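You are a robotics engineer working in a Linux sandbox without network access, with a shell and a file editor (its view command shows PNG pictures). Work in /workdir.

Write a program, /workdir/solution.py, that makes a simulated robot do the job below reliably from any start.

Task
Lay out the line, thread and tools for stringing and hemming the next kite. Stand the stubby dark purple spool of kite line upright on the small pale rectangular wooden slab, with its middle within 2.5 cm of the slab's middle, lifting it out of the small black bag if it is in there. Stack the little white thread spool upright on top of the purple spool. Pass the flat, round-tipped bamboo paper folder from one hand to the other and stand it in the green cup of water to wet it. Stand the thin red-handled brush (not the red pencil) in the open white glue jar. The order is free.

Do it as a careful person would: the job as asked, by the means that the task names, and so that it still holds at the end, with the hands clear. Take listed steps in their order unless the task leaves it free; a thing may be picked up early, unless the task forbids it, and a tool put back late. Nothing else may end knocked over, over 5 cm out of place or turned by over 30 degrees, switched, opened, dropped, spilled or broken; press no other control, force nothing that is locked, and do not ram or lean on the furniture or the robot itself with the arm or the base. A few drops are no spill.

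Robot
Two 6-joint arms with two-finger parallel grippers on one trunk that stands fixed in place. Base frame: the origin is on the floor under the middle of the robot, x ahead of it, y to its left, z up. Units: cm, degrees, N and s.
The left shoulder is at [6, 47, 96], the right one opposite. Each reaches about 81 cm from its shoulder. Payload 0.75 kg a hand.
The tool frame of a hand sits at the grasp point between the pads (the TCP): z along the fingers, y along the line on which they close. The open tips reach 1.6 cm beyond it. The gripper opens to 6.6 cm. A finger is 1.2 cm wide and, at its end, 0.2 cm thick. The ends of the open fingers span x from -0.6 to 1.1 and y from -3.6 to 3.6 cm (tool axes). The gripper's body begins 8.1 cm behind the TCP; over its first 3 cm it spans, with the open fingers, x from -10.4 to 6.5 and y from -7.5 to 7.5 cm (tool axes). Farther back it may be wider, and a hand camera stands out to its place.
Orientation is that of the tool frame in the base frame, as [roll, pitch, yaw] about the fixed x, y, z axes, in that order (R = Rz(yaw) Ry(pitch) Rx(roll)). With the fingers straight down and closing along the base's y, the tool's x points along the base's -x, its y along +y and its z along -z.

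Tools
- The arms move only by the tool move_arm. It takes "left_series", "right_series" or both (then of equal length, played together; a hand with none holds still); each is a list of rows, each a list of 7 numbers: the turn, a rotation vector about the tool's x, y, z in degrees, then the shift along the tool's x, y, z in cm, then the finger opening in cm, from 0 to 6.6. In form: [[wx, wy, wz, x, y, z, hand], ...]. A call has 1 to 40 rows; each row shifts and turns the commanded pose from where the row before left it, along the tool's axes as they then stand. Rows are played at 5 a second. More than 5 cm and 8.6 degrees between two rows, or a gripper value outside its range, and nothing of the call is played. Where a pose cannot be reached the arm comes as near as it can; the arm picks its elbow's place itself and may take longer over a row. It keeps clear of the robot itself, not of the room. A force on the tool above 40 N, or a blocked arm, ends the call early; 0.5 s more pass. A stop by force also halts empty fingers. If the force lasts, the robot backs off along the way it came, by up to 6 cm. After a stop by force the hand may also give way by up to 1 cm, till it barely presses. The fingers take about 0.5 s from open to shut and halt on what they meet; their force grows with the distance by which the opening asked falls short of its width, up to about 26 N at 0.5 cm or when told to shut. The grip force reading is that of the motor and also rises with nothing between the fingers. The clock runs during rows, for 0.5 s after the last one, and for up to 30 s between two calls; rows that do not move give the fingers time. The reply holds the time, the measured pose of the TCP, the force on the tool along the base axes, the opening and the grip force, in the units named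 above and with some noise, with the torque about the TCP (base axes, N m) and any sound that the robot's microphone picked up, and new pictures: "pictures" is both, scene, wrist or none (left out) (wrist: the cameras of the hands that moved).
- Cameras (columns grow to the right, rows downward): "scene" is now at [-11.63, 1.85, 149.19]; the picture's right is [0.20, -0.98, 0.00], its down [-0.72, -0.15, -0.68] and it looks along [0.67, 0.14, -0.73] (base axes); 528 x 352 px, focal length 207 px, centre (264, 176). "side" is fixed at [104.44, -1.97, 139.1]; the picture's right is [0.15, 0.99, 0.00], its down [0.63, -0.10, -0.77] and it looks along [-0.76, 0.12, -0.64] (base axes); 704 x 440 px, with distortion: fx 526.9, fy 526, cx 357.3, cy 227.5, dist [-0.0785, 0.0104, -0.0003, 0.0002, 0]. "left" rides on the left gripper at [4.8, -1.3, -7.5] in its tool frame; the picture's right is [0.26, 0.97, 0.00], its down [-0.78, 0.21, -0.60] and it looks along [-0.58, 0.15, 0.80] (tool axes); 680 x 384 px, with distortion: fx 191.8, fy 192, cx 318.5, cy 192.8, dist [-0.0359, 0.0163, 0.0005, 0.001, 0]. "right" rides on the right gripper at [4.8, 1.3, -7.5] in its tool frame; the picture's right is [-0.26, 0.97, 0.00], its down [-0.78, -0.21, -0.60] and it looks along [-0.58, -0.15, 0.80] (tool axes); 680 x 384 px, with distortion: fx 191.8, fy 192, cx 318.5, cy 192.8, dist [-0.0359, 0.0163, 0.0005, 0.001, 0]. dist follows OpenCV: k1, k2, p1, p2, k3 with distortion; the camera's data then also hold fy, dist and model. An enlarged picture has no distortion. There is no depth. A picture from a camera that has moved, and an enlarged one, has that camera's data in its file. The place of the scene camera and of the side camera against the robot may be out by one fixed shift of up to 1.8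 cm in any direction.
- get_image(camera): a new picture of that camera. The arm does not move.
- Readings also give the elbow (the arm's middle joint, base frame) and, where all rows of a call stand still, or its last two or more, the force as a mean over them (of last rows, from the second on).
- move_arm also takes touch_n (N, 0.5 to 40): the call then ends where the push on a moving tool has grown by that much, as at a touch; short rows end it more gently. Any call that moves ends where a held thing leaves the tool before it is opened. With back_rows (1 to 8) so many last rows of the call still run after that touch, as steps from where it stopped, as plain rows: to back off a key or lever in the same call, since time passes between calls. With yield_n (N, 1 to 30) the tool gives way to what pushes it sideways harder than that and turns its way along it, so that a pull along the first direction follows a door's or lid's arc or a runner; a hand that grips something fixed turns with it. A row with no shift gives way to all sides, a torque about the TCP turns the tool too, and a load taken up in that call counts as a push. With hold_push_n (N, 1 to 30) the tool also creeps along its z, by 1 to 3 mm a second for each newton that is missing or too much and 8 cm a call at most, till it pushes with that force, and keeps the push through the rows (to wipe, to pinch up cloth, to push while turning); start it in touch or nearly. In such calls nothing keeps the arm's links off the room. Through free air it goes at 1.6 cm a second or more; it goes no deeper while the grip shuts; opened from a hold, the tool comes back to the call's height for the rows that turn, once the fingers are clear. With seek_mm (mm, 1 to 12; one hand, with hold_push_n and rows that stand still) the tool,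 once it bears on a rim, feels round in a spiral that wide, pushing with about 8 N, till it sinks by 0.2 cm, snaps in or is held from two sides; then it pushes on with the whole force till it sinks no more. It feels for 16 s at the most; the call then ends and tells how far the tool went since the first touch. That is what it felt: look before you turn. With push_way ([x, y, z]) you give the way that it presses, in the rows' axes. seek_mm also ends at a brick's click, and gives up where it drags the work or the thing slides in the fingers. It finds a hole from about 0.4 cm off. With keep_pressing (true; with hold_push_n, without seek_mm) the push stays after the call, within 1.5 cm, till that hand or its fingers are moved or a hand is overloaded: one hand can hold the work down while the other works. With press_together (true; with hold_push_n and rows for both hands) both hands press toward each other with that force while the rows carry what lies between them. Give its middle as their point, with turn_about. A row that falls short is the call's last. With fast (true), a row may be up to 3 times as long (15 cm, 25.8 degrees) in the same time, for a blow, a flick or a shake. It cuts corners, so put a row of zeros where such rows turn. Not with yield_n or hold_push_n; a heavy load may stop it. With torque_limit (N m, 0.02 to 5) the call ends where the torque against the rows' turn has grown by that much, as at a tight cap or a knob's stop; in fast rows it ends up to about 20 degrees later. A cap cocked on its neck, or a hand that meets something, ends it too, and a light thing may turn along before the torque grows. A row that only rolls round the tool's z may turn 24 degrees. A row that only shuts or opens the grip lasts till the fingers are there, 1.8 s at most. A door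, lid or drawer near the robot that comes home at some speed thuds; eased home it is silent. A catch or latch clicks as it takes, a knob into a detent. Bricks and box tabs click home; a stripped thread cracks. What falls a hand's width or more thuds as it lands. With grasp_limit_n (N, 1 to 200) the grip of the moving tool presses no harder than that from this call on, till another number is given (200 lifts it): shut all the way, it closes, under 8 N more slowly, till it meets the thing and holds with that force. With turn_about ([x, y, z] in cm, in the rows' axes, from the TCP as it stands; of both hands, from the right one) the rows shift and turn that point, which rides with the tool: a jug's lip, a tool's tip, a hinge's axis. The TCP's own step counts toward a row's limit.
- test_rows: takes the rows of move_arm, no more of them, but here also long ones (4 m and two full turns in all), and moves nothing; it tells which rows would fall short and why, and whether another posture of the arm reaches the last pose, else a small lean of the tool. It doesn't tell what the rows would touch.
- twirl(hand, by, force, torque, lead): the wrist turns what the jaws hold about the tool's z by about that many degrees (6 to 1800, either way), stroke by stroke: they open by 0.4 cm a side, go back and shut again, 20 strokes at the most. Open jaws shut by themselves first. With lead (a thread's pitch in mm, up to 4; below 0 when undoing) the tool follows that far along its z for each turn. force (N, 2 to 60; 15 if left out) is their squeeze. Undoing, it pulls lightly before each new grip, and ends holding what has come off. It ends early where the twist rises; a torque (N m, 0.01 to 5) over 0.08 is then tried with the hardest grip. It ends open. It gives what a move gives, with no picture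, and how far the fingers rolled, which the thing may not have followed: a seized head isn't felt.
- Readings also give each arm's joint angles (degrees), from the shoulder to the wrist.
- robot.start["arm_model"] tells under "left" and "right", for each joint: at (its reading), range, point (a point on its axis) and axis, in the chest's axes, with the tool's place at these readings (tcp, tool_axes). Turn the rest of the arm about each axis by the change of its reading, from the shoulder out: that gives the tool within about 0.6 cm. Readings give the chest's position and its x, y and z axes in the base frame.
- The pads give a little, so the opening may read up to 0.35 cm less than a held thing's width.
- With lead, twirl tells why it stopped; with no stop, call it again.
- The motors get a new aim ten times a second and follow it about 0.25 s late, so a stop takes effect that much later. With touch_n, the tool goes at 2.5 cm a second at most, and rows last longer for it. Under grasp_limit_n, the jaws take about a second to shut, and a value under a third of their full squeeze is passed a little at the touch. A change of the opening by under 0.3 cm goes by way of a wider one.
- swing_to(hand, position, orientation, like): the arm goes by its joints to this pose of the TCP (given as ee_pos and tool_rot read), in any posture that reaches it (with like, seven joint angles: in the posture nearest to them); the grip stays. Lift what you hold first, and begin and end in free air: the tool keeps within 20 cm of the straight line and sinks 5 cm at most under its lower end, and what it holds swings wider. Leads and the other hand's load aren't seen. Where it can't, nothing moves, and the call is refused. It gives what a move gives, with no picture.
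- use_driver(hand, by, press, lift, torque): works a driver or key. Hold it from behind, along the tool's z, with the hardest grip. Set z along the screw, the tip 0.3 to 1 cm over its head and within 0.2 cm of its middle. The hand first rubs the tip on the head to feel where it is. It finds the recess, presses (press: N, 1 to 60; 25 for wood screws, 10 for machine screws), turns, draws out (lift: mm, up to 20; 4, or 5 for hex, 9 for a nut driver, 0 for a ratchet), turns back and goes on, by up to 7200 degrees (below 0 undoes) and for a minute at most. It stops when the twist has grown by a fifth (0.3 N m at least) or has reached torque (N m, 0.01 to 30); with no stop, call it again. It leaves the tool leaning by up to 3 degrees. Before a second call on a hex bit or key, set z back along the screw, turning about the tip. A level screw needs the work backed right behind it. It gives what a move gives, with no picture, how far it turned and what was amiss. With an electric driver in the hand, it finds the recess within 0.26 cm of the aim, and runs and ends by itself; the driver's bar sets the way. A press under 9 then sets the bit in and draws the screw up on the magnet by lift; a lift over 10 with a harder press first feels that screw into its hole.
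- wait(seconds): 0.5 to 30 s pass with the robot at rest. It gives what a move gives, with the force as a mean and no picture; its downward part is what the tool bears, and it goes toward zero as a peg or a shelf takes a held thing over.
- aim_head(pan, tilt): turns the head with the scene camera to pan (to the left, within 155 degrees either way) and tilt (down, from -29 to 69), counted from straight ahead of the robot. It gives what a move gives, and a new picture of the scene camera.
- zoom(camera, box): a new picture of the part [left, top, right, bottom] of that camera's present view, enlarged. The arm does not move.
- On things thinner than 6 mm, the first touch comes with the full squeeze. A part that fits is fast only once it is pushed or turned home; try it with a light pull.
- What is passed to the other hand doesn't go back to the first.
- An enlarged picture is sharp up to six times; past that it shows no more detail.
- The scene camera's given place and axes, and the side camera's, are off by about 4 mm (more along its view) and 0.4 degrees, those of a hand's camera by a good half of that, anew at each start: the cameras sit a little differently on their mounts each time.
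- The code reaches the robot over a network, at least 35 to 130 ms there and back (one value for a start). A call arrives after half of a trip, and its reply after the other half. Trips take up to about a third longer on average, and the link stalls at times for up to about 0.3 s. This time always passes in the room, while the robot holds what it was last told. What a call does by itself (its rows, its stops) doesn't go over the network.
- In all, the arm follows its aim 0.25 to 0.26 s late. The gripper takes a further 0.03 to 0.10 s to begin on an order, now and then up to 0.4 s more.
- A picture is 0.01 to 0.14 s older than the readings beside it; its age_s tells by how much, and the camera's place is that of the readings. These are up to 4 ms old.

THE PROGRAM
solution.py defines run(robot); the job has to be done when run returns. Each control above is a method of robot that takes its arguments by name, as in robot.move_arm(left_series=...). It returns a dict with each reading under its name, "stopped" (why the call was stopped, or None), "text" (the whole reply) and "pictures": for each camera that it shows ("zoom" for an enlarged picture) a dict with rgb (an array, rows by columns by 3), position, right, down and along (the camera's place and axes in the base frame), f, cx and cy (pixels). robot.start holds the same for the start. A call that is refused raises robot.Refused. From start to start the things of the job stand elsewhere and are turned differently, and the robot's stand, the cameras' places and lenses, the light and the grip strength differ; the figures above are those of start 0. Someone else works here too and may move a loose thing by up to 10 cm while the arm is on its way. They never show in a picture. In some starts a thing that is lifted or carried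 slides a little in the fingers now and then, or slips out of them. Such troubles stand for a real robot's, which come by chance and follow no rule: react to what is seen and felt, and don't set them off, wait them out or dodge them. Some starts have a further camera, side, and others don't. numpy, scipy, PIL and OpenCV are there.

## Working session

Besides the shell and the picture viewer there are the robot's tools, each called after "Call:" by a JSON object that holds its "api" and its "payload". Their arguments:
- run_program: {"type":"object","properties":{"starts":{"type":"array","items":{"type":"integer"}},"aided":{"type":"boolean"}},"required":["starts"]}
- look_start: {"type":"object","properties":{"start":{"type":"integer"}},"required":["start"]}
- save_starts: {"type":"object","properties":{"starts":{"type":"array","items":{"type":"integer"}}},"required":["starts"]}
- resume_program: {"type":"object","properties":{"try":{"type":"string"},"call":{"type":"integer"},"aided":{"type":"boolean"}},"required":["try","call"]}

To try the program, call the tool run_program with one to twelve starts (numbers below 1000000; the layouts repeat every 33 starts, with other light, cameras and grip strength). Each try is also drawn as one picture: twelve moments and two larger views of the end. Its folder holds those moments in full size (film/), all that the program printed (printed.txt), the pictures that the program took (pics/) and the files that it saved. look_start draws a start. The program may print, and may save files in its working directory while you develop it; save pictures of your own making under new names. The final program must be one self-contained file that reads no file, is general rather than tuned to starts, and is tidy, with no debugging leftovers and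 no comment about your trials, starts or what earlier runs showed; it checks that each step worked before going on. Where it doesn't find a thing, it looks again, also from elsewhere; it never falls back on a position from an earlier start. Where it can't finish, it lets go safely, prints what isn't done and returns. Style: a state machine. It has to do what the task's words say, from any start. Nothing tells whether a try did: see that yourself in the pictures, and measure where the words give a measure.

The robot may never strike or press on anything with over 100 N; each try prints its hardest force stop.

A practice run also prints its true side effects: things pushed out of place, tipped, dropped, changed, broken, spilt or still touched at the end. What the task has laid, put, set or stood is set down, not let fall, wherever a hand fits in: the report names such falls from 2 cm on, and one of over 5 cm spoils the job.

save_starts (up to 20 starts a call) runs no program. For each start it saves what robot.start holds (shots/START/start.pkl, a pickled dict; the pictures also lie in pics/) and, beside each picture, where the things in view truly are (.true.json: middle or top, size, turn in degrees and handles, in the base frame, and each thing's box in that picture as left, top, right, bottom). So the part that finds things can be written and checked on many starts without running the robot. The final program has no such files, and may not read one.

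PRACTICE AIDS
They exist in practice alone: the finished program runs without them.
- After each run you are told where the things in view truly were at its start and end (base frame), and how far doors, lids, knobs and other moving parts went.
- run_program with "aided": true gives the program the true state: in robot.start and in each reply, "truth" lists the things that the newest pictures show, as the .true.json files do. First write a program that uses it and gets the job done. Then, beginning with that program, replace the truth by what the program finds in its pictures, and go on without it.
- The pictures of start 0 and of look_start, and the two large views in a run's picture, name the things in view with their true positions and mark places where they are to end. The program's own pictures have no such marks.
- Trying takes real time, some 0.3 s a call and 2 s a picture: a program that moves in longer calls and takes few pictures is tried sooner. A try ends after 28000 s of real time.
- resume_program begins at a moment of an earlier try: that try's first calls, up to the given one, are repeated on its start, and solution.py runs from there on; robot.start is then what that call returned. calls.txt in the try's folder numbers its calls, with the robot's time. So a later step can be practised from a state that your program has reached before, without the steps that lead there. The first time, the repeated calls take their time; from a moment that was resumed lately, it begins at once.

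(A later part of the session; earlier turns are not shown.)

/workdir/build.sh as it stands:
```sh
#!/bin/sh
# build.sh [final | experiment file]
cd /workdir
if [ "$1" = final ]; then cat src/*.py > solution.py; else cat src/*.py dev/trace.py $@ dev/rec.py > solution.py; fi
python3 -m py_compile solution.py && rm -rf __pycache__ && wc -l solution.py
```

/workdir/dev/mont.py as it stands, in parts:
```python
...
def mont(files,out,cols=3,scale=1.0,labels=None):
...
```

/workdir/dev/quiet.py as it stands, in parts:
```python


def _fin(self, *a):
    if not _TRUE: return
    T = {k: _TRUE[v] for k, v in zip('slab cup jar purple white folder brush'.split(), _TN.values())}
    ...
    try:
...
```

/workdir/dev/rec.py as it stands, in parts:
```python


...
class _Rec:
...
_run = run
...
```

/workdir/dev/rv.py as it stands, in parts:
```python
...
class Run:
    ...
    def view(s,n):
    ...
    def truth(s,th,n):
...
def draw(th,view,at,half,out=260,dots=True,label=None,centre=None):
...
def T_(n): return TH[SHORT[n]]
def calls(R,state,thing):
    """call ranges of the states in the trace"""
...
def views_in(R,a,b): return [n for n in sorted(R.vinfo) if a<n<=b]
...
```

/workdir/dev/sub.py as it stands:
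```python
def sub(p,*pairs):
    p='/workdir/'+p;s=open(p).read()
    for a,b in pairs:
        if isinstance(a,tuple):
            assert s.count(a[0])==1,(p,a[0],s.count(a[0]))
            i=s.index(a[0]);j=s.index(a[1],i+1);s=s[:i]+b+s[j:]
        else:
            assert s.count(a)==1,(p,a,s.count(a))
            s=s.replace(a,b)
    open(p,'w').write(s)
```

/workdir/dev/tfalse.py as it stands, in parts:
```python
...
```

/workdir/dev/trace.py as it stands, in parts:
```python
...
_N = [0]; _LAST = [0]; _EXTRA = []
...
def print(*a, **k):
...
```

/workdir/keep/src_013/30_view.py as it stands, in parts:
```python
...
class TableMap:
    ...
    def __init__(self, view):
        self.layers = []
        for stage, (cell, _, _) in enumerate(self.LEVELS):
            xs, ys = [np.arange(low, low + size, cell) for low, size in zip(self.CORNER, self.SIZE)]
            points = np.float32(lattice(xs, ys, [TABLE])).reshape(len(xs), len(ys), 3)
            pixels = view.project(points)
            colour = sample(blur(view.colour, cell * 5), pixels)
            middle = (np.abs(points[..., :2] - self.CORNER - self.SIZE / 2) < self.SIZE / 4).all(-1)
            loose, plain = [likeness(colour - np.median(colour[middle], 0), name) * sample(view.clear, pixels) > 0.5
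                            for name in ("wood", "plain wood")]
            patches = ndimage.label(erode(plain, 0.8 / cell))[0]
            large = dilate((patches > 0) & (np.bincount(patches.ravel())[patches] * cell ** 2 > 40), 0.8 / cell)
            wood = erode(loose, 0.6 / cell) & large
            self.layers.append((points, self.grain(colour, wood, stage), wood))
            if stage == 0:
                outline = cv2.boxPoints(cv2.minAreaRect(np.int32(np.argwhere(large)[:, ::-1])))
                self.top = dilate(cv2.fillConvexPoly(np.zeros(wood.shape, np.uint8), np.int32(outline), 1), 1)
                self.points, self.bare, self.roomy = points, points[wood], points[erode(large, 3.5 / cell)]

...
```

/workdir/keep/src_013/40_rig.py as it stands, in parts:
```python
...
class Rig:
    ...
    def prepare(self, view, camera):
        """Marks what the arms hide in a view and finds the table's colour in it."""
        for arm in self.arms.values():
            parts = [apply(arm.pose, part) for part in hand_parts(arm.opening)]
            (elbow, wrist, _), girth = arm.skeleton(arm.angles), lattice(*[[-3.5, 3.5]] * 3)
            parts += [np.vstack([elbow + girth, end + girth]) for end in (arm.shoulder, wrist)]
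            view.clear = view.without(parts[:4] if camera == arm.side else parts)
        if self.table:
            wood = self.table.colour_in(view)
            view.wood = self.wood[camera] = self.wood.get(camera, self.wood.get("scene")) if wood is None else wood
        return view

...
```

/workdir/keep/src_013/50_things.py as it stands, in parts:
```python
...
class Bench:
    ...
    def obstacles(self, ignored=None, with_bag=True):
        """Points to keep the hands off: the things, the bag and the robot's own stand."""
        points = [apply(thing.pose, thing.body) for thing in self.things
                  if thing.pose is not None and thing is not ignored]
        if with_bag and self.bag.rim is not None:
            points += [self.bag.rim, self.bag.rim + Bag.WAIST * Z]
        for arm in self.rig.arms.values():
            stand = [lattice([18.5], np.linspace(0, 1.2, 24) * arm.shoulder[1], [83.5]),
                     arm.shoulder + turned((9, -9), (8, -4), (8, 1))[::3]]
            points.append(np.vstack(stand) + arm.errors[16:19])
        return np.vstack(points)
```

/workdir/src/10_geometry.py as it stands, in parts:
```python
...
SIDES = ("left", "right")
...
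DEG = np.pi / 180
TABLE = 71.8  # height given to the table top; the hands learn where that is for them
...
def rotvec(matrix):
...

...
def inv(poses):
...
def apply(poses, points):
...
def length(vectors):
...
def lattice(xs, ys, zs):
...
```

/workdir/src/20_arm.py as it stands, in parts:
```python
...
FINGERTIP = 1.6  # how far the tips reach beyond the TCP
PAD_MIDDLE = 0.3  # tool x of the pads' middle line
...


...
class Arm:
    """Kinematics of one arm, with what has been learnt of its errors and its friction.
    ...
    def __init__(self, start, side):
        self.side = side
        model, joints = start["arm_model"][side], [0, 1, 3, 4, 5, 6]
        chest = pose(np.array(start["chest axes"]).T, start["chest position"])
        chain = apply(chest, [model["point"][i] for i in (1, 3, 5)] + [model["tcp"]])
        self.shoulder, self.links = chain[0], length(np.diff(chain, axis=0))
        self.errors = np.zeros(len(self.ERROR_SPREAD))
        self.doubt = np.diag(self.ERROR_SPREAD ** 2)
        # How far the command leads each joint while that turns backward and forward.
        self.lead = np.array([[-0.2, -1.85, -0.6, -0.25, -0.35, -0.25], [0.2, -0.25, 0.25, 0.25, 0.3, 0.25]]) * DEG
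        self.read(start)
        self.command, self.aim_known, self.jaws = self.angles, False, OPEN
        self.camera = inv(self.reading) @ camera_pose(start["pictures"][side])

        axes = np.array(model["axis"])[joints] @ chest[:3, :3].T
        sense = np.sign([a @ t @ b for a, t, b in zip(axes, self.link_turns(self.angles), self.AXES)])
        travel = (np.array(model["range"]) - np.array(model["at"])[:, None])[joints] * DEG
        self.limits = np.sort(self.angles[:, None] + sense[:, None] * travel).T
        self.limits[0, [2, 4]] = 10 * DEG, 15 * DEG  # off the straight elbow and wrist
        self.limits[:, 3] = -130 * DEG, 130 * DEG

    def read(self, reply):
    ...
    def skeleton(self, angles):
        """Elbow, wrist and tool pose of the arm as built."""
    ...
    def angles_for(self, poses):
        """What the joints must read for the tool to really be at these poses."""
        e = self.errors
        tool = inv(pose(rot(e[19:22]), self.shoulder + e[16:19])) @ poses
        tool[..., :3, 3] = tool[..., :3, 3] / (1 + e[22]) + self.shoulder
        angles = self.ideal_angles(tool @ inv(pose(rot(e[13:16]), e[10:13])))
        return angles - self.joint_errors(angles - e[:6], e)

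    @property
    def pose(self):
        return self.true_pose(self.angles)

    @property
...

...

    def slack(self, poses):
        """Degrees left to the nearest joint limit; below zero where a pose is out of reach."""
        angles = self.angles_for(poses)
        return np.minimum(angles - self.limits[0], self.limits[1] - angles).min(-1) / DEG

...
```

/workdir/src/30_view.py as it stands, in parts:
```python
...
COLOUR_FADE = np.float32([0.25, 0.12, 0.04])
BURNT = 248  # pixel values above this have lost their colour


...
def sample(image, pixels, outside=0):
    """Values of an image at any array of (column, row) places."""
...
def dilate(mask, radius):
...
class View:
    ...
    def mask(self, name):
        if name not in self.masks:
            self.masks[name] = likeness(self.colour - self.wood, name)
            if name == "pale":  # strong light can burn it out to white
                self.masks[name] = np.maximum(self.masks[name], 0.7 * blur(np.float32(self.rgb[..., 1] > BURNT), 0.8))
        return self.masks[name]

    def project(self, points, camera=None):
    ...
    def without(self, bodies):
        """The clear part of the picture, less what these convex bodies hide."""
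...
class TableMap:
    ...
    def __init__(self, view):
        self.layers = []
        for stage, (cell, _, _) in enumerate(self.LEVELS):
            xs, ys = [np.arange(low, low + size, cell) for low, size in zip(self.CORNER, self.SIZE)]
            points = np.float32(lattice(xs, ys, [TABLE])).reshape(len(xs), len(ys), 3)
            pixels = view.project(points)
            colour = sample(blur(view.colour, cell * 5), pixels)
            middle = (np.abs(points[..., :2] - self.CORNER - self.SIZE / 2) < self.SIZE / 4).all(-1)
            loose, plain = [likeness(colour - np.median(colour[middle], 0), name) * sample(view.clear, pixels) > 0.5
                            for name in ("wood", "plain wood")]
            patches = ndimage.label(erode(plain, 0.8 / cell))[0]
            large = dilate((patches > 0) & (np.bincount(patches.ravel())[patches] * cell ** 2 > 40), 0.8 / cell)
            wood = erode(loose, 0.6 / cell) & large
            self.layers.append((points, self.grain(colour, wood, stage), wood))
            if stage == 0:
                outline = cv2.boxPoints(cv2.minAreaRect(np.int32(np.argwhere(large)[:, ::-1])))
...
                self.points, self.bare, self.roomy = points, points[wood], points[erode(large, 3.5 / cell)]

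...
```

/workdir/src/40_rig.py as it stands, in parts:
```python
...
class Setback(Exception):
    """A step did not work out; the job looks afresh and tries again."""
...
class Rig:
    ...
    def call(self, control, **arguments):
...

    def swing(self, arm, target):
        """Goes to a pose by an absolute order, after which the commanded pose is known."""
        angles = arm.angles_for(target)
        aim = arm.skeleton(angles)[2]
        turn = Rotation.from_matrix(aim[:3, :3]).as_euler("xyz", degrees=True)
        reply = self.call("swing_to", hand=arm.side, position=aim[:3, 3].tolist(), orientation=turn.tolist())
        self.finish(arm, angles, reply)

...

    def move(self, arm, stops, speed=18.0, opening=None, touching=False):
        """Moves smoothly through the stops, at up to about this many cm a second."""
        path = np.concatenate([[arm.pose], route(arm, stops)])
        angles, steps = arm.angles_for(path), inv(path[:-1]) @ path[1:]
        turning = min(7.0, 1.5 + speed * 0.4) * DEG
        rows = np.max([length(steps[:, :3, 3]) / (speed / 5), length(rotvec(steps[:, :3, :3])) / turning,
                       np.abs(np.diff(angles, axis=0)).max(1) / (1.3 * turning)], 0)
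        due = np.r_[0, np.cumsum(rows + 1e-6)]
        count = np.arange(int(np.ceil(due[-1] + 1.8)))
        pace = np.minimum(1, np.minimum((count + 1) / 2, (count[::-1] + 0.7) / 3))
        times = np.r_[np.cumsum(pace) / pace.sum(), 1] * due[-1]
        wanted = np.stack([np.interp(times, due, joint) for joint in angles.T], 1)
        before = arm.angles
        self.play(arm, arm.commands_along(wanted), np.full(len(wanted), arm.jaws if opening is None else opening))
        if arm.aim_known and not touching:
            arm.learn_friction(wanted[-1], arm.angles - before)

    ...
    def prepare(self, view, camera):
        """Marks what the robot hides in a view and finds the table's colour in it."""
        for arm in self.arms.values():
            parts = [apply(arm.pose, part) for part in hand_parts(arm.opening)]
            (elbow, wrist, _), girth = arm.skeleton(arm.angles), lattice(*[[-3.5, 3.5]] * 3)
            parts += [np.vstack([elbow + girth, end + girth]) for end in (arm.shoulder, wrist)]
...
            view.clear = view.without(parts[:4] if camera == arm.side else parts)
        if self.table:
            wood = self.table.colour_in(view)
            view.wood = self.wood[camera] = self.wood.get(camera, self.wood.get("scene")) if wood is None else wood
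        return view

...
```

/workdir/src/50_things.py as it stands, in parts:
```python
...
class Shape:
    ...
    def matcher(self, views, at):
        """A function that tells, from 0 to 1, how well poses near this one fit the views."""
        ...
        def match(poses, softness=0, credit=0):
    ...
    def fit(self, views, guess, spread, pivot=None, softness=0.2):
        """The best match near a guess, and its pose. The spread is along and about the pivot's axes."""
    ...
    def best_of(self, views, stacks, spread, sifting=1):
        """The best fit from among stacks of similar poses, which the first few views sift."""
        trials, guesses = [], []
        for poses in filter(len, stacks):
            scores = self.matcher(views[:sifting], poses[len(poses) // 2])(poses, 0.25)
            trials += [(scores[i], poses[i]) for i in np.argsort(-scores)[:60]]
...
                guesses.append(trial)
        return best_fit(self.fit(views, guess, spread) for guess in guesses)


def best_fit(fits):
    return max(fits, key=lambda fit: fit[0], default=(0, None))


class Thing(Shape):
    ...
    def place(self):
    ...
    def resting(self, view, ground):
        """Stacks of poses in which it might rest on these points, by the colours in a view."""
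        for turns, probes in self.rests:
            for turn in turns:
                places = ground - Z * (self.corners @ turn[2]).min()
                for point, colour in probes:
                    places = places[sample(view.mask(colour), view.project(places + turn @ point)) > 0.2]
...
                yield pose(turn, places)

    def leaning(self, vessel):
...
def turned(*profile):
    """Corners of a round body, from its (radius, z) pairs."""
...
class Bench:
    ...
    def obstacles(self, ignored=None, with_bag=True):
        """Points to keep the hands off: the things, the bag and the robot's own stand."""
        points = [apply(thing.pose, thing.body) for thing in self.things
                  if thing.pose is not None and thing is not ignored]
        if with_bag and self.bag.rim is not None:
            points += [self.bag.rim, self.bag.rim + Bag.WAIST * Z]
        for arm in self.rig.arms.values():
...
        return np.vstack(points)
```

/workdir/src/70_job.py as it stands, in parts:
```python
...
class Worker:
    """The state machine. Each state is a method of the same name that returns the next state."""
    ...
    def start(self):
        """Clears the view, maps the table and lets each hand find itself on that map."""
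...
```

```bash
cd /workdir && cat > /tmp/e.py <<'EOF'
exec(open('dev/sub.py').read())
sub('src/50_things.py',('''                yield pose(turn, places)
''','''                if self.is_stick:  # off the slab, its colour must end at both of its sides somewhere
                    sides = apply(pose(turn, places), lattice([0], [-2.2, 2.2], [-4, 0, 4]))
                    beside = sample(view.mask(colour), view.project(sides)).reshape(-1, 2, 3)
                    places = places[(beside.max(1).min(1) < 0.2) | (places[:, 2] > TABLE + 0.8)]
                yield pose(turn, places)
'''),
(('        trials, guesses = [], []\n','\n\ndef best_fit'),'''        trials, guesses = [], []
        for poses in filter(len, stacks):
            scores = self.matcher(views[:sifting], poses[len(poses) // 2])(poses, 0.25)
            trials += [(scores[i], poses[i]) for i in np.argsort(-scores)[:60]]
        for _, trial in sorted(trials, key=lambda entry: -entry[0])[:800]:
            apart = [length((trial - guess)[:3, 2:].T) @ [1, 1 if len(guesses) < 4 else 0.2] for guess in guesses]
            if len(guesses) < 8 and min(apart, default=2) > 1.3:
                guesses.append(trial)
        return best_fit(self.fit(views, guess, spread) for guess in guesses)
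'''),
(('            stand = [lattice([18.5]','        return np.vstack(points)'),'''            points += [arm.plate(np.linspace(0, 1.2, 24), [PLATE_FRONT]),
                       arm.shoulder + arm.offset + turned((9, -9), (8, -4), (8, 1))[::3]]
'''))
sub('src/20_arm.py',('''    def slack(self''','''    @property
    def offset(self):
        """How far the arm's foot stands from its given place."""
        return self.errors[16:19]

    def plate(self, shares, xs):
        """Points on the plate that bears the arms, these shares of the way from its middle to this arm."""
        return lattice(xs, np.multiply(shares, self.shoulder[1]), [PLATE_HEIGHT]) + self.offset

    def slack(self'''),("pads' middle line\n","pads' middle line\nPLATE_FRONT, PLATE_HEIGHT = 18.5, 83.5  # the edge of the plate that bears the arms\n"))
sub('src/40_rig.py',('''            view.clear = view.without(parts[:4]''','''            if camera == "scene":
                parts.append(arm.plate([0, 1.2], [0, PLATE_FRONT - 0.5]))
            view.clear = view.without(parts[:4]'''),('Marks what the arms hide','Marks what the robot hides'))
sub('src/30_view.py',('''                self.top = dilate(cv2.fillConvexPoly(np.zeros(wood.shape, np.uint8), np.int32(outline), 1), 1)
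''','''                shown = cv2.fillConvexPoly(np.zeros(wood.shape, np.uint8), np.int32(outline), 1)
                self.top = ndimage.maximum_filter(shown, (17, 3)) > 0  # it runs on under the robot's plate
'''),('\nimport os; BW=float(os.environ.get("BW",0.7))\n','  # pixel values above this have lost their colour\n'),('BW * blur','0.7 * blur'))
EOF
python3 /tmp/e.py; cat > /tmp/v.py <<'EOF'
exec(open('/workdir/dev/rv.py').read())
# where the plate's edge falls on the table, in true coordinates, against the model's
for d in sorted(glob.glob('/workdir/runs/01[34]*'))[::2]:
    R=Run(d.split('/')[-1]);v=R.view(15);o=R.pose('slab',16)[:3,3]-R.truth('slab',16)['centre']
    xs=np.arange(14,23,.05);P=lattice(xs,np.arange(-15,16,2.),[83.5])+o
    c=np.median(sample(v.colour,v.project(P))[:,1].reshape(len(xs),-1),1)
    print(d[-3:],xs[np.argmax(np.diff(c))].round(1),end='; ')
EOF
python3 /tmp/v.py; time OMP_NUM_THREADS=1 python3 dev/tfalse.py '014_start28[2478]' 013_start279 012_start22[167] 012_start203
```

```text
264 19.9; 266 17.7; 270 20.2; 272 17.8; 275 17.8; 277 17.9; 274 17.7; 280 17.8; 282 17.8; 284 17.8; 286 17.7; 288 17.6; lying 0.47@288/15! 0.66@221/15 0.66@287/15 0.76@284/110 0.76@284/15 0.77@284/67 0.79@227/15 0.81@226/15 0.84@203/15 0.86@279/15 0.89@282/15
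false 0.31@284/222 0.31@288/159 0.34@227/355 0.35@287/158 0.36@226/150 0.36@282/192 0.38@279/151 0.47@221/154 0.48@203/220
real	1m5.029s
user	1m56.740s
sys	0m1.640s
```

```bash
cd /workdir && cat dev/exp_bag.py && ./build.sh dev/exp_bag.py dev/quiet.py && sed -n 150,154p runs/014_start287/calls.txt | cut -c1-100
```

```text
_init = Worker.__init__
def _i2(self, r):
    _init(self, r); self.steps = self.steps[2:3]
Worker.__init__ = _i2
1772 solution.py
150 288.5 s move_arm
151 290.7 s move_arm
152 294.2 s move_arm
153 294.3 s get_image
154 294.4 s get_image
```

Call:
{"api": "resume_program", "payload": {"try": "014_start287", "call": 152, "aided": true}}

```text
start 287: the program ran to its end; ended at 294 s after 0 calls; force stops 0; side effects: line spool tipped; picture: runs/015_start287/film.png
truly, at the start (base frame, cm): line spool middle [54.6, -19.3, 73.8], turned 145.0 degrees; dye sample board middle [34.3, -4.8, 72.2], turned 85.0 degrees; thread spool middle [24.9, 4.9, 73.9], turned 130.0 degrees; bamboo paper folder middle [26.4, -21.2, 72.1], turned 25.0 degrees; rinse cup middle [30.4, 33.2, 76.1], turned -68.0 degrees; glue brush middle [35.8, 11.7, 72.1], turned -10.0 degrees; glue jar middle [32.8, 20.9, 76.4], turned -179.0 degrees; small open bag middle [53.0, -18.9, 73.4]; paper offcut middle [48.5, -10.8, 72.0], its own corners [[44.9, -9.4, 71.8], [46.0, -12.0, 71.8], [49.4, -12.3, 72.1], [51.8, -9.5, 71.8]], 100% lying open; paper offcut middle [52.3, -8.5, 72.0], its own corners [[50.2, -7.7, 71.9], [50.7, -8.7, 71.9], [54.5, -10.0, 71.8], [53.1, -7.8, 71.8]], 100% lying open; paper offcut middle [49.0, -3.7, 72.0], its own corners [[46.8, 0.2, 71.8], [47.8, -5.0, 72.2], [50.7, -8.0, 71.8], [49.9, 2.4, 71.8]], 100% lying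 open; paper offcut middle [54.7, -6.4, 72.0], its own corners [[54.2, -3.9, 71.8], [53.3, -8.0, 71.8], [55.8, -7.3, 72.0], [55.9, -5.3, 71.8]], 100% lying open; paper offcut middle [52.2, -0.3, 71.9], its own corners [[50.0, 2.7, 71.8], [46.9, 0.4, 71.8], [55.8, -3.6, 71.8], [55.5, -0.3, 71.8]], 100% lying open; paper offcut middle [55.2, 3.0, 71.9], its own corners [[53.2, 4.3, 72.3], [53.5, 0.6, 71.9], [56.7, -0.5, 71.8], [56.8, 5.4, 71.8]], 100% lying open; paper strip middle [68.3, -25.0, 72.0], its own corners [[59.8, -23.2, 72.0], [60.1, -25.7, 72.0], [77.0, -26.1, 72.0], [76.3, -24.0, 72.0]], 100% lying open
truly, at the end (base frame, cm): line spool middle [52.3, -20.5, 73.9], turned 159.0 degrees; dye sample board middle [34.3, -4.8, 72.2], turned 85.0 degrees; thread spool middle [24.9, 4.9, 73.9], turned 130.0 degrees; bamboo paper folder middle [32.2, 33.0, 78.7], turned 172.0 degrees; rinse cup middle [30.4, 33.2, 76.1], turned -68.0 degrees; glue brush middle [31.2, 19.8, 80.8], turned 31.0 degrees; glue jar middle [32.8, 20.9, 76.4], turned -179.0 degrees; small open bag middle [54.6, -18.2, 73.9]; paper offcut middle [48.5, -10.8, 72.0], its own corners [[44.9, -9.4, 71.8], [46.0, -12.0, 71.8], [49.4, -12.3, 72.1], [51.8, -9.5, 71.8]], 100% lying open; paper strip middle [68.3, -25.0, 72.0], its own corners [[59.8, -23.2, 72.0], [60.1, -25.7, 72.0], [77.0, -26.1, 72.0], [76.3, -24.0, 72.0]], 100% lying open; paper offcut middle [52.3, -8.5, 72.0], its own corners [[50.2, -7.7, 71.9], [50.7, -8.7, 71.9], [54.5, -10.0, 71.8], [53.1, -7.8, 71.8]], 100% lying open; paper offcut middle [54.7, -6.4, 72.0], its own corners [[54.2, -3.9, 71.8], [53.3, -8.0, 71.8], [55.8, -7.3, 72.0], [55.9, -5.3, 71.8]], 100% lying open
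Traceback (most recent call last):
  File "solution.py", line 1770, in run
    try: _run(rec)
         ~~~~^^^^^
  File "solution.py", line 1663, in run
    Worker(robot).work()
    ~~~~~~^^^^^^^
  File "solution.py", line 1736, in _i2
    _init(self, r); self.steps = self.steps[2:3]
    ~~~~~^^^^^^^^^
  File "solution.py", line 1676, in g
    r = f(self, *a, **k)
  File "solution.py", line 1312, in __init__
    self.rig = Rig(robot)
               ~~~^^^^^^^
  File "solution.py", line 587, in __init__
    self.arms = {side: Arm(robot.start, side) for side in SIDES}
                       ~~~^^^^^^^^^^^^^^^^^^^
  File "solution.py", line 170, in __init__
    self.camera = inv(self.reading) @ camera_pose(start["pictures"][side])
                                                  ~~~~~~~~~~~~~~~~~^^^^^^
KeyError: 'left'
```

```bash
cd /workdir && cat > dev/exp_resume.py <<'EOF'


_init0 = Worker.__init__
def _i3(self, r):
    r.start['pictures'] = {c: r.get_image(camera=c)['pictures'][c] for c in ('scene', 'left', 'right')}; _N[0] += 3
    _init0(self, r)
Worker.__init__ = _i3
EOF
./build.sh dev/exp_bag.py dev/exp_resume.py dev/quiet.py
```

```text
1779 solution.py
```

Call:
{"api": "resume_program", "payload": {"try": "014_start287", "call": 152, "aided": true}}

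```text
start 287: the program ran to its end; ended at 534 s after 156 calls; force stops 0; side effects: line spool tipped; line spool is still touched; picture: runs/016_start287/film.png
truly, at the start (base frame, cm): line spool middle [54.6, -19.3, 73.8], turned 145.0 degrees; dye sample board middle [34.3, -4.8, 72.2], turned 85.0 degrees; thread spool middle [24.9, 4.9, 73.9], turned 130.0 degrees; bamboo paper folder middle [26.4, -21.2, 72.1], turned 25.0 degrees; rinse cup middle [30.4, 33.2, 76.1], turned -68.0 degrees; glue brush middle [35.8, 11.7, 72.1], turned -10.0 degrees; glue jar middle [32.8, 20.9, 76.4], turned -179.0 degrees; small open bag middle [53.0, -18.9, 73.4]; paper offcut middle [48.5, -10.8, 72.0], its own corners [[44.9, -9.4, 71.8], [46.0, -12.0, 71.8], [49.4, -12.3, 72.1], [51.8, -9.5, 71.8]], 100% lying open; paper offcut middle [52.3, -8.5, 72.0], its own corners [[50.2, -7.7, 71.9], [50.7, -8.7, 71.9], [54.5, -10.0, 71.8], [53.1, -7.8, 71.8]], 100% lying open; paper offcut middle [49.0, -3.7, 72.0], its own corners [[46.8, 0.2, 71.8], [47.8, -5.0, 72.2], [50.7, -8.0, 71.8], [49.9, 2.4, 71.8]], 100% lying open; paper offcut middle [54.7, -6.4, 72.0], its own corners [[54.2, -3.9, 71.8], [53.3, -8.0, 71.8], [55.8, -7.3, 72.0], [55.9, -5.3, 71.8]], 100% lying open; paper offcut middle [52.2, -0.3, 71.9], its own corners [[50.0, 2.7, 71.8], [46.9, 0.4, 71.8], [55.8, -3.6, 71.8], [55.5, -0.3, 71.8]], 100% lying open; paper offcut middle [55.2, 3.0, 71.9], its own corners [[53.2, 4.3, 72.3], [53.5, 0.6, 71.9], [56.7, -0.5, 71.8], [56.8, 5.4, 71.8]], 100% lying open; paper strip middle [68.3, -25.0, 72.0], its own corners [[59.8, -23.2, 72.0], [60.1, -25.7, 72.0], [77.0, -26.1, 72.0], [76.3, -24.0, 72.0]], 100% lying open
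truly, at the end (base frame, cm): line spool middle [33.7, -22.4, 84.0], turned -57.0 degrees; dye sample board middle [34.3, -4.8, 72.2], turned 85.0 degrees; thread spool middle [24.9, 4.9, 73.9], turned 130.0 degrees; bamboo paper folder middle [32.2, 33.0, 78.7], turned 172.0 degrees; rinse cup middle [30.4, 33.2, 76.1], turned -68.0 degrees; glue brush middle [31.2, 19.8, 80.8], turned 31.0 degrees; glue jar middle [32.8, 20.9, 76.4], turned -179.0 degrees; paper offcut middle [48.5, -10.8, 72.0], its own corners [[44.9, -9.4, 71.8], [46.0, -12.0, 71.8], [49.4, -12.3, 72.1], [51.8, -9.5, 71.8]], 100% lying open; small open bag middle [54.7, -19.8, 73.3]; paper offcut middle [52.3, -8.5, 72.0], its own corners [[50.2, -7.7, 71.9], [50.7, -8.7, 71.9], [54.5, -10.0, 71.8], [53.1, -7.8, 71.8]], 100% lying open; paper offcut middle [49.0, -3.7, 72.0], its own corners [[46.8, 0.2, 71.8], [47.8, -5.0, 72.2], [50.7, -8.0, 71.8], [49.9, 2.4, 71.8]], 100% lying open; paper offcut middle [54.7, -6.4, 72.0], its own corners [[54.2, -3.9, 71.8], [53.3, -8.0, 71.8], [55.8, -7.3, 72.0], [55.9, -5.3, 71.8]], 100% lying open; paper offcut middle [52.2, -0.3, 71.9], its own corners [[50.0, 2.7, 71.8], [46.9, 0.4, 71.8], [55.8, -3.6, 71.8], [55.5, -0.3, 71.8]], 100% lying open; paper offcut middle [55.2, 3.0, 71.9], its own corners [[53.2, 4.3, 72.3], [53.5, 0.6, 71.9], [56.7, -0.5, 71.8], [56.8, 5.4, 71.8]], 100% lying open; paper strip middle [68.3, -25.0, 72.0], its own corners [[59.8, -23.2, 72.0], [60.1, -25.7, 72.0], [77.0, -26.1, 72.0], [76.3, -24.0, 72.0]], 100% lying open
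Setback: move_arm was refused: row 1 steps farther than a row can; nothing moved
Setback: move_arm was refused: row 1 steps farther than a row can; nothing moved
Setback: move_arm was refused: row 1 steps farther than a row can; nothing moved
Setback: move_arm was refused: row 1 steps farther than a row can; nothing moved
Setback: move_arm was refused: row 1 steps farther than a row can; nothing moved
Setback: move_arm was refused: row 1 steps farther than a row can; nothing moved
Setback: move_arm was refused: row 1 steps farther than a row can; nothing moved
Setback: move_arm was refused: row 1 steps farther than a row can; nothing moved
Setback: move_arm was refused: row 1 steps farther than a row can; nothing moved
Setback: move_arm was refused: row 1 steps farther than a row can; nothing moved
Setback: move_arm was refused: row 1 steps farther than a row can; nothing moved
Setback: move_arm was refused: row 1 steps farther than a row can; nothing moved
Setback: move_arm was refused: row 1 steps farther than a row can; nothing moved
Setback: move_arm was refused: row 1 steps farther than a row can; nothing moved
Could not clear the hands: move_arm was refused: row 1 steps farther than a row can; nothing moved
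Not done: standing the purple spool on the slab
purple [-0.6, -17.5, 11.8] t91 bag [0.1, -1.6, -0.6] tries [16] 0
```

```bash
cd /workdir && awk '/== CHOOSE/{p=1} p' runs/016_start287/trace.txt | grep -vE "loc (slab|cup|glue|white|brush|paper)|learn|42.00 -37" | awk '/was refused/{n++} n<2' | cut -c1-160 | tail -62
```

```text
 66   plan purple spool right 5.95 tilt 16 head 70 hold 0.5
 66 == PICK purple spool right cpu 47
 67   move right 1 [ 54.55 -19.27  82.21] tilt 16 head 70 err [ 0.00 -0.07 -0.16] slack 12 
 69   loc purple spool True 0.43 [ 54.36 -19.98  74.04] ax[0.37 0.93 0.00] d0.26
 70   move right 1 [ 54.54 -19.54  80.42] tilt 16 head 68 err [-0.07  0.22  0.08] slack 11 
 72   loc purple spool True 0.39 [ 54.78 -19.66  73.90] ax[0.43 0.90 0.00] d0.54
 73   grip right 1.47
 74   move right 1 [ 54.98 -19.23  78.34] tilt 16 head 65 err [ 0.07 -0.07  0.11] slack 8 
 75   move right 1 [ 54.98 -19.23  78.34] tilt 16 head 65 err [0.02 0.13 0.06] slack 8 
 76   move right 1 [ 54.98 -19.23  78.34] tilt 16 head 65 err [-0.10  0.06 -0.14] slack 8 
 77   grip right 4.98
 79   loc purple spool True 0.36 [ 54.78 -19.59  73.90] ax[0.41 0.91 0.00] d0.08
 80   move right 2 [ 54.97 -19.15  76.59] tilt 16 head 66 err [-0.13 -0.04 -0.10] slack 6 
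 81   move right 1 [ 54.97 -19.15  75.21] tilt 16 head 66 err [0.03 0.03 0.09] slack 4 
 82   grip right 4.1
 82 == UNBAG purple spool right cpu 52
 83   move right 1 [ 55.13 -19.07  81.88] tilt 17 head 66 err [-0.08 -0.14 -0.43] slack 11 HELD [ 0.29 -0.08 -0.11] 90/90 BAG [ 0.10 -2.00  2.30]
 85   move right 1 [ 55.13 -15.57  82.38] tilt 17 head 66 err [ 0.05 -0.07 -0.10] slack 9 HELD [ 0.30 -0.01 -0.08] 90/90 BAG [-0.90  1.10  2.70]
 86   stirred True 13.6 [-0.90  1.10  2.70]
 87   move right 1 [ 55.13 -19.07  82.38] tilt 17 head 66 err [-0.23 -0.14 -0.35] slack 12 HELD [ 0.30 -0.03 -0.13] 89/89 BAG [-0.60 -1.80  2.50]
 88   stirred True 17.12 [-0.60 -1.80  2.50]
 89   move right 1 [ 55.13 -19.07  75.38] tilt 17 head 66 err [0.04 0.10 0.19] slack 4 HELD [0.21 0.01 0.03] 90/90 BAG [ 0.20 -1.70 -0.60]
 90   grip right 6.37
 91   move right 1 [ 55.24 -18.92  82.53] tilt 17 head 66 err [-0.07 -0.06 -0.11] slack 12 
 91 == UNSNAG purple spool right cpu 52
 93   loc purple spool True 0.43 [ 55.27 -19.78  73.90] ax[0.30 0.95 0.00] d0.48
 93   poke right 1.40 tilt 20 head 164
 94   move right 3 [ 54.47 -19.55  80.80] tilt 20 head 164 err [ 0.05 -0.10  0.16] slack 12 
 95   move right 1 [ 54.47 -19.55  74.80] tilt 20 head 164 err [-0.04  0.02 -0.00] slack 4 
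 96   grip right 6.37
 97   move right 1 [ 54.63 -19.35  81.85] tilt 20 head 164 err [-0.08 -0.09 -0.22] slack 12 
 97 == SURVEY purple spool right cpu 54
104   loc purple spool True 0.42 [ 55.17 -19.72  73.90] ax[0.35 0.94 0.00] d0.12
104   bag [ 56.44 -19.10  74.30] [-0.08 -1.50  0.00]
104 == CHOOSE purple spool right cpu 70
104   plan purple spool left inf 
104   plan purple spool right inf 
104   plan purple spool left inf 
104   plan purple spool right 7.54 tilt 16 head 69 hold 0.5
104 == PICK purple spool right cpu 70
105   move right 1 [ 55.34 -19.28  82.07] tilt 16 head 69 err [-0.11 -0.08 -0.09] slack 11 
107   loc purple spool True 0.45 [ 55.23 -19.77  73.90] ax[0.32 0.95 0.00] d0.08
108   move right 1 [ 55.39 -19.32  80.29] tilt 16 head 71 err [-0.01  0.05  0.03] slack 9 
110   loc purple spool True 0.37 [ 55.27 -19.81  73.90] ax[0.32 0.95 0.00] d0.05
111   grip right 1.47
112   move right 1 [ 55.43 -19.36  78.34] tilt 16 head 71 err [-0.25 -0.13 -0.31] slack 6 
113   move right 1 [ 55.43 -19.36  78.34] tilt 16 head 71 err [ 0.07 -0.06 -0.01] slack 6 
114   grip right 4.98
116   loc purple spool True 0.33 [ 54.98 -20.16  74.48] ax[0.40 0.92 0.01] d0.74
117   move right 2 [ 55.17 -19.73  77.17] tilt 16 head 67 err [-0.01  0.06  0.01] slack 6 
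118   move right 1 [ 55.17 -19.73  75.07] tilt 16 head 67 err [ 0.01 -0.06 -0.02] slack 4 
119   grip right 4.0
119 == UNBAG purple spool right cpu 75
120   move right 1 [ 55.41 -19.69  81.60] tilt 16 head 67 err [-0.06 -0.05 -0.47] slack 10 HELD [-0.26  0.05  0.61] 90/90
122   move right 1 [ 55.41 -16.19  82.10] tilt 16 head 67 err [-0.05 -0.12 -0.24] slack 8 HELD [-0.22  0.08  0.63] 90/90
123   stirred False 0.0 [ 0.10 -1.60 -0.60]
123 == SET_ASIDE purple spool right cpu 75
124   move right 3 [ 34.32 -21.98  78.62] tilt 16 head -139 err [0.39 0.55 6.34] slack 29 HELD [-0.15  0.51  0.65] 89/91
125 PRINT Setback: move_arm was refused: row 1 steps farther than a row can; nothing moved
125 == RECOVER purple spool right cpu 75
126   grip right 4.0
126 == SET_ASIDE purple spool right cpu 75
```

```bash
cd /workdir && cat > /tmp/v.py <<'EOF'
exec(open('/workdir/dev/rv.py').read())
R=Run('016_start287')
for n in (122,124,125,126):
    name,k,r=R.log[n-1]
    print(n,name,len(k['right_series']),r if isinstance(r,str) else (r['text'][:900] if n==124 else '',r['right_ee_pos'],r['right_joint angles'],r['right_ft_force']))
    if n==125: print(np.array(k['right_series'])[:2])
print(R.start['arm_model']['right']['range'])
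EOF
python3 /tmp/v.py
```

```text
122 move_arm 8 ('', [54.2, -17.51, 81.98], [26.8, 43.7, 0.0, 71.1, 16.5, 54.3, -46.2], [-19.4, -11.2, 1.4])
124 move_arm 30 ("clock: 512.6\nleft_ee_pos: [36.79, 41.24, 100.43]\nleft_tool_rot: [-179.5, 21.9, 107.9]\nleft_ft_force: [0.2, -0.7, 0.4]\nleft_wrist_torque: [-0.02, -0.03, 0.01]\nleft_gripper_width: 6.58\nleft_gripper_force: 0.1\nleft_joint angles: [-2.7, -11.9, 0.0, 116.6, 22.5, 71.2, -81.6]\nleft_elbow: [5.7, 47.0, 126.6]\nright_ee_pos: [33.53, -22.48, 85.14]\nright_tool_rot: [179.3, 15.5, 35.8]\nright_ft_force: [13.1, 10.0, -6.1]\nright_wrist_torque: [0.25, -0.19, -0.08]\nright_gripper_width: 4.0\nright_gripper_force: 33.5\nright_joint angles: [41.3, 23.3, 0.0, 100.8, 0.8, 71.4, -175.0]\nright_elbow: [19.02, -35.6, 121.19]\nright hand out of reach, approached as far as the arm can: row 26 (row 26: joint 6 at its end (1 is at the shoulder); short by 3.3 cm and 4.0 degrees)\nright joints allow a turn about the tool's z of: [350.0, 0.0]\nchest position: [0.0, -0.01, 96.01]\nchest axes: [[1.0, 0.0, 0.0], [0.0, 1.0, 0.0], [0", [33.53, -22.48, 85.14], [41.3, 23.3, 0.0, 100.8, 0.8, 71.4, -175.0], [13.1, 10.0, -6.1])
125 move_arm 21 row 1 steps farther than a row can; nothing moved
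[[ 0.23  1.02  2.01 -1.27 -0.08 -5.91  0.00]
 [-0.03 -0.07 -0.11  0.12  0.00  0.56  0.00]]
126 move_arm 2 ('', [33.51, -22.49, 85.15], [41.3, 23.2, 0.0, 100.8, 0.8, 71.4, -175.0], [12.1, 9.1, -5.7])
[[-175.0, 175.0], [-104.0, 70.0], [0.0, 0.0], [2.0, 178.0], [-175.0, 175.0], [-105.0, 126.0], [-175.0, 175.0]]
```

View /workdir/runs/016_start287/film.png

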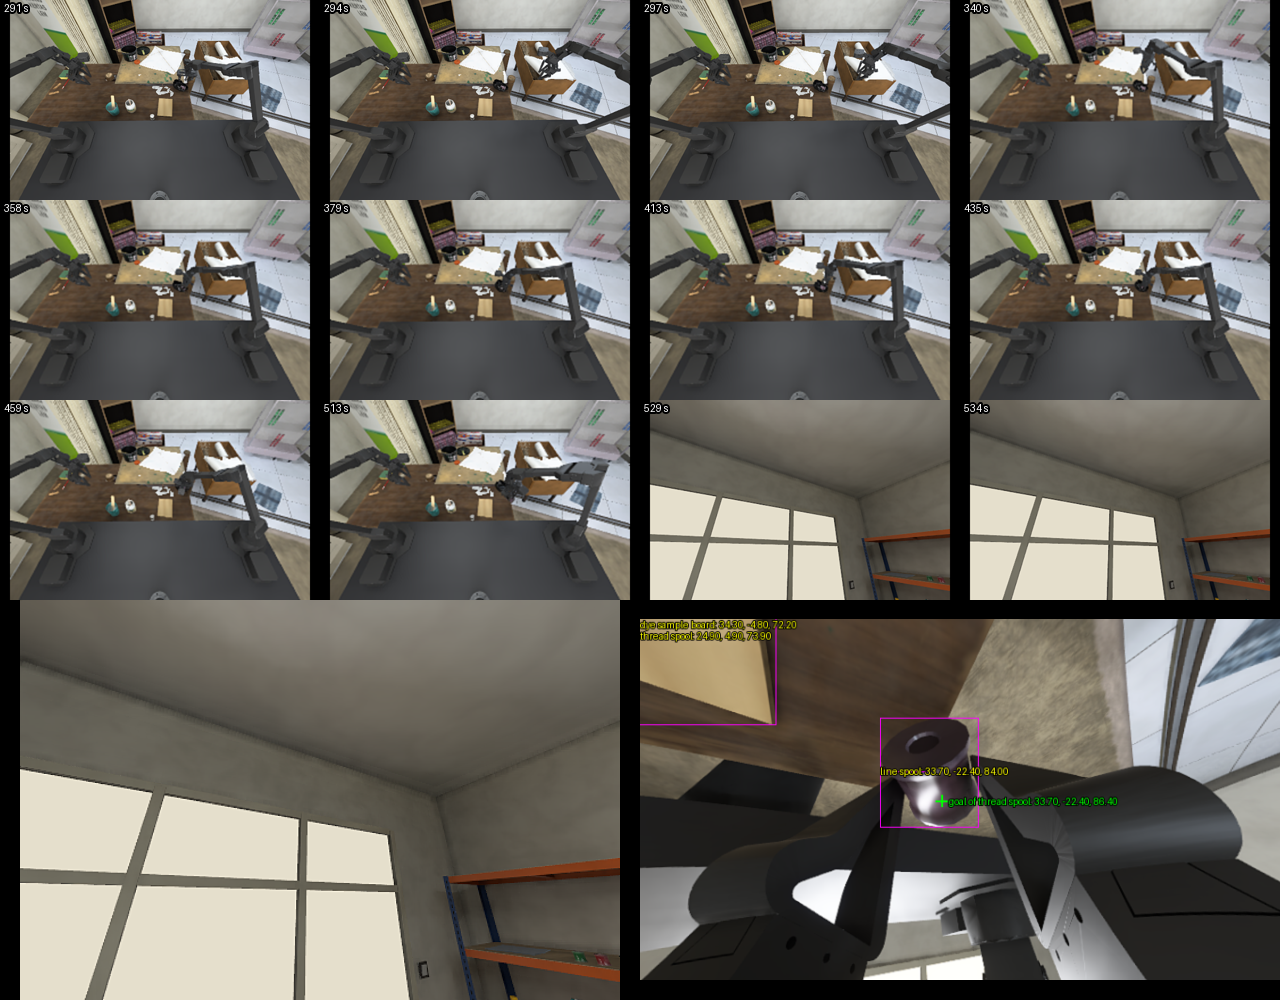

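```bash
cd /workdir && cat > /tmp/v.py <<'EOF'
exec(open('/workdir/dev/rv.py').read())
R=Run('016_start287');print(R.start['arm_model']['right']['at'],R.start['right_joint angles'])
import collections,re
C=collections.Counter()
for d in sorted(glob.glob('/workdir/runs/01[234]*')):
    R=Run(d.split('/')[-1])
    for i,(name,k,r) in enumerate(R.log[:-5]):
        if isinstance(r,str): print(d[-3:],i,r[:80]);continue
        for l in r.get('text','').split('\n'):
            if not re.match(r'(clock|left_|right_|chest|head pan|(left|right) joints allow)',l): C[re.sub(r'[-\d.]+','#',l)[:130]]+=1
for k,v in C.most_common(14): print(v,k)
EOF
python3 /tmp/v.py
```

```text
[42.09, 13.82, 0.0, 84.12, 0.08, 82.8, 41.97] [3.4, -4.1, 0.0, 108.3, 23.0, 69.8, -72.2]
1802 # times; it has an f, cx and cy of its own
1474 taken
2 stopped in row # (left hand): the held thing left the tool; the commanded pose is now the measured one
2 stopped in row # (right hand): the held thing left the tool; the commanded pose is now the measured one
```

```bash
cd /workdir && cat > /tmp/e.py <<'EOF'
exec(open('dev/sub.py').read())
sub('src/40_rig.py',(('    def swing(self','    def move(self'),'''    def order(self, arm, command, control, **arguments):
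        """Sends an arm to a joint command. If it falls short, its aim is no longer known."""
        known, arm.aim_known, arm.command = arm.aim_known, False, arm.angles
        reply = self.call(control, **arguments)
        if reply["stopped"] or "out of reach" in reply["text"]:
            arm.command = arm.angles
            raise Setback(f"the {arm.side} arm fell short: {reply['stopped'] or 'out of reach'}")
        arm.aim_known, arm.command = known, command

    def swing(self, arm, target):
        """Goes to a pose by an absolute order, after which the arm's aim is known."""
        angles = arm.angles_for(target)
        aim = arm.skeleton(angles)[2]
        turn = Rotation.from_matrix(aim[:3, :3]).as_euler("xyz", degrees=True)
        self.order(arm, angles, "swing_to", hand=arm.side, position=aim[:3, 3].tolist(), orientation=turn.tolist())
        arm.aim_known = True

    def play(self, arm, commands, openings):
        """Plays joint commands as rows of move_arm."""
        for first in range(0, len(commands), 40):
            part = commands[first:first + 40]
            aims = arm.skeleton(np.vstack([arm.command, part]))[2]
            steps = inv(aims[:-1]) @ aims[1:]
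            rows = np.c_[rotvec(steps[:, :3, :3]) / DEG, steps[:, :3, 3], openings[first:first + 40]]
            arm.jaws = rows[-1, 6]
            self.order(arm, part[-1], "move_arm", **{arm.side + "_series": rows.round(5).tolist()})

'''))
sub('src/20_arm.py',('np.array(model["at"])[:, None]','np.array(start[side + "_joint angles"])[:, None]'),
('''        axes = np.array(model["axis"])[joints] @ chest[:3, :3].T
''','''        axes = np.array(model["axis"])[joints] @ chest[:3, :3].T
'''))
EOF
python3 /tmp/e.py; ./build.sh dev/exp_bag.py dev/exp_resume.py dev/quiet.py; cat > /tmp/v.py <<'EOF'
exec(open('/workdir/dev/rv.py').read())
for r in ('016_start287','014_start287'):
    R=Run(r);R.start['pictures']=Run('014_start287').start['pictures']
    for s in SIDES: print(Arm(R.start,s).limits.ravel()/DEG)
EOF
python3 /tmp/v.py
```

```text
1781 solution.py
[-174.92 -182.76   10.00 -130.00   15.00 -175.04  175.08   -8.76  166.81  130.00  126.02  174.96]
[-175.00 -182.83   10.00 -130.00   15.00 -174.83  175.00   -8.83  166.86  130.00  125.92  175.17]
[-174.92 -182.74   10.00 -130.00   15.00 -174.92  175.08   -8.74  166.84  130.00  125.95  175.08]
[-175.00 -182.74   10.00 -130.00   15.00 -175.02  175.00   -8.74  166.83  130.00  125.93  174.98]
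```

Call:
{"api": "resume_program", "payload": {"try": "014_start287", "call": 152, "aided": true}}

```text
start 287: the program ran to its end; ended at 779 s after 253 calls; force stops 0; side effects: line spool tipped; picture: runs/017_start287/film.png
truly, at the start (base frame, cm): line spool middle [54.6, -19.3, 73.8], turned 145.0 degrees; dye sample board middle [34.3, -4.8, 72.2], turned 85.0 degrees; thread spool middle [24.9, 4.9, 73.9], turned 130.0 degrees; bamboo paper folder middle [26.4, -21.2, 72.1], turned 25.0 degrees; rinse cup middle [30.4, 33.2, 76.1], turned -68.0 degrees; glue brush middle [35.8, 11.7, 72.1], turned -10.0 degrees; glue jar middle [32.8, 20.9, 76.4], turned -179.0 degrees; small open bag middle [53.0, -18.9, 73.4]; paper offcut middle [48.5, -10.8, 72.0], its own corners [[44.9, -9.4, 71.8], [46.0, -12.0, 71.8], [49.4, -12.3, 72.1], [51.8, -9.5, 71.8]], 100% lying open; paper offcut middle [52.3, -8.5, 72.0], its own corners [[50.2, -7.7, 71.9], [50.7, -8.7, 71.9], [54.5, -10.0, 71.8], [53.1, -7.8, 71.8]], 100% lying open; paper offcut middle [49.0, -3.7, 72.0], its own corners [[46.8, 0.2, 71.8], [47.8, -5.0, 72.2], [50.7, -8.0, 71.8], [49.9, 2.4, 71.8]], 100% lying open; paper offcut middle [54.7, -6.4, 72.0], its own corners [[54.2, -3.9, 71.8], [53.3, -8.0, 71.8], [55.8, -7.3, 72.0], [55.9, -5.3, 71.8]], 100% lying open; paper offcut middle [52.2, -0.3, 71.9], its own corners [[50.0, 2.7, 71.8], [46.9, 0.4, 71.8], [55.8, -3.6, 71.8], [55.5, -0.3, 71.8]], 100% lying open; paper offcut middle [55.2, 3.0, 71.9], its own corners [[53.2, 4.3, 72.3], [53.5, 0.6, 71.9], [56.7, -0.5, 71.8], [56.8, 5.4, 71.8]], 100% lying open; paper strip middle [68.3, -25.0, 72.0], its own corners [[59.8, -23.2, 72.0], [60.1, -25.7, 72.0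], [77.0, -26.1, 72.0], [76.3, -24.0, 72.0]], 100% lying open
truly, at the end (base frame, cm): line spool middle [54.8, -20.6, 73.9], turned 158.0 degrees; dye sample board middle [34.3, -4.8, 72.2], turned 85.0 degrees; thread spool middle [24.9, 4.9, 73.9], turned 130.0 degrees; bamboo paper folder middle [32.2, 33.0, 78.7], turned 172.0 degrees; rinse cup middle [30.4, 33.2, 76.1], turned -68.0 degrees; glue brush middle [31.2, 19.8, 80.8], turned 31.0 degrees; glue jar middle [32.8, 20.9, 76.4], turned -179.0 degrees
Not done: standing the purple spool on the slab
purple [20.5, -15.8, 1.7] t90 bag [1.3, -1.8, -0.3] tries [6] 0
```

```bash
cd /workdir && grep -E "plan purple spool right [0-9]|stirred|poke|grip right [34]\.[^9]" runs/017_start287/trace.txt | cut -c1-100; cat > /tmp/v.py <<'EOF'
exec(open('/workdir/dev/rv.py').read())
R=Run('017_start287');ims=[]
C=calls(R,'UNBAG','purple')
for a,b in (C[0],C[2]):
    ns=[n for n in sorted(R.vinfo) if n<=a][-4:]+views_in(R,a,b)[:1]
    for n in ns: ims.append(draw(T_('purple'),R.view(n),R.pose('purple',n+1),8,250,True,n))
mont(ims,'/tmp/a.png',5)
EOF
python3 /tmp/v.py
```

```text
 27   plan purple spool right 3.24 tilt 24 head -110 hold -0.8
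 42   grip right 4.06
 46   stirred True 13.44 [-0.30  2.60  2.80]
 48   stirred True 16.96 [-0.40 -0.70  2.40]
 53   poke right 0.35 tilt 0 head 130
 64   plan purple spool right 4.55 tilt 24 head -108 hold -0.8
 78   grip right 4.06
 82   stirred True 20.16 [0.50 2.70 3.90]
 84   stirred True 21.44 [ 0.40 -1.20  3.80]
 89   poke right 0.37 tilt 0 head 142
101   plan purple spool right 5.99 tilt 24 head -112 hold -0.8
115   grip right 4.02
119   stirred True 11.84 [-1.20  0.70  2.40]
121   stirred True 18.72 [-1.20 -2.80  2.20]
126   poke right 0.38 tilt 0 head 159
138   plan purple spool right 7.42 tilt 24 head -112 hold -0.8
152   grip right 4.08
156   stirred True 15.68 [0.50 2.10 3.00]
158   stirred True 13.280000000000001 [ 0.70 -1.20  3.20]
163   poke right 0.40 tilt 0 head -129
174   plan purple spool right 8.96 tilt 24 head -116 hold -0.8
188   grip right 4.03
192   stirred True 14.08 [-0.60  1.20  2.90]
194   stirred True 16.64 [-0.50 -2.10  2.80]
199   poke right 0.40 tilt 0 head -63
210   plan purple spool right 9.67 tilt 8 head -116 hold 0.2
226   grip right 4.03
230   stirred True 8.96 [0.90 1.90 4.40]
232   stirred True 8.32 [ 0.50 -1.50  4.10]
237   poke right 0.44 tilt 0 head -81
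```

View /tmp/a.png

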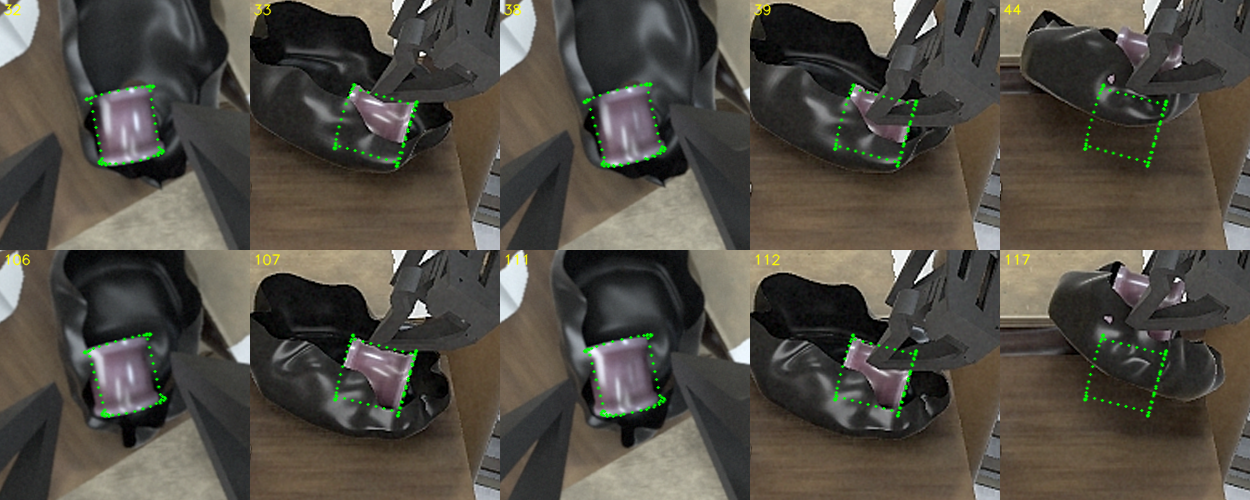

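```bash
cd /workdir && ./build.sh dev/exp_bag.py dev/quiet.py
```

```text
1774 solution.py
```

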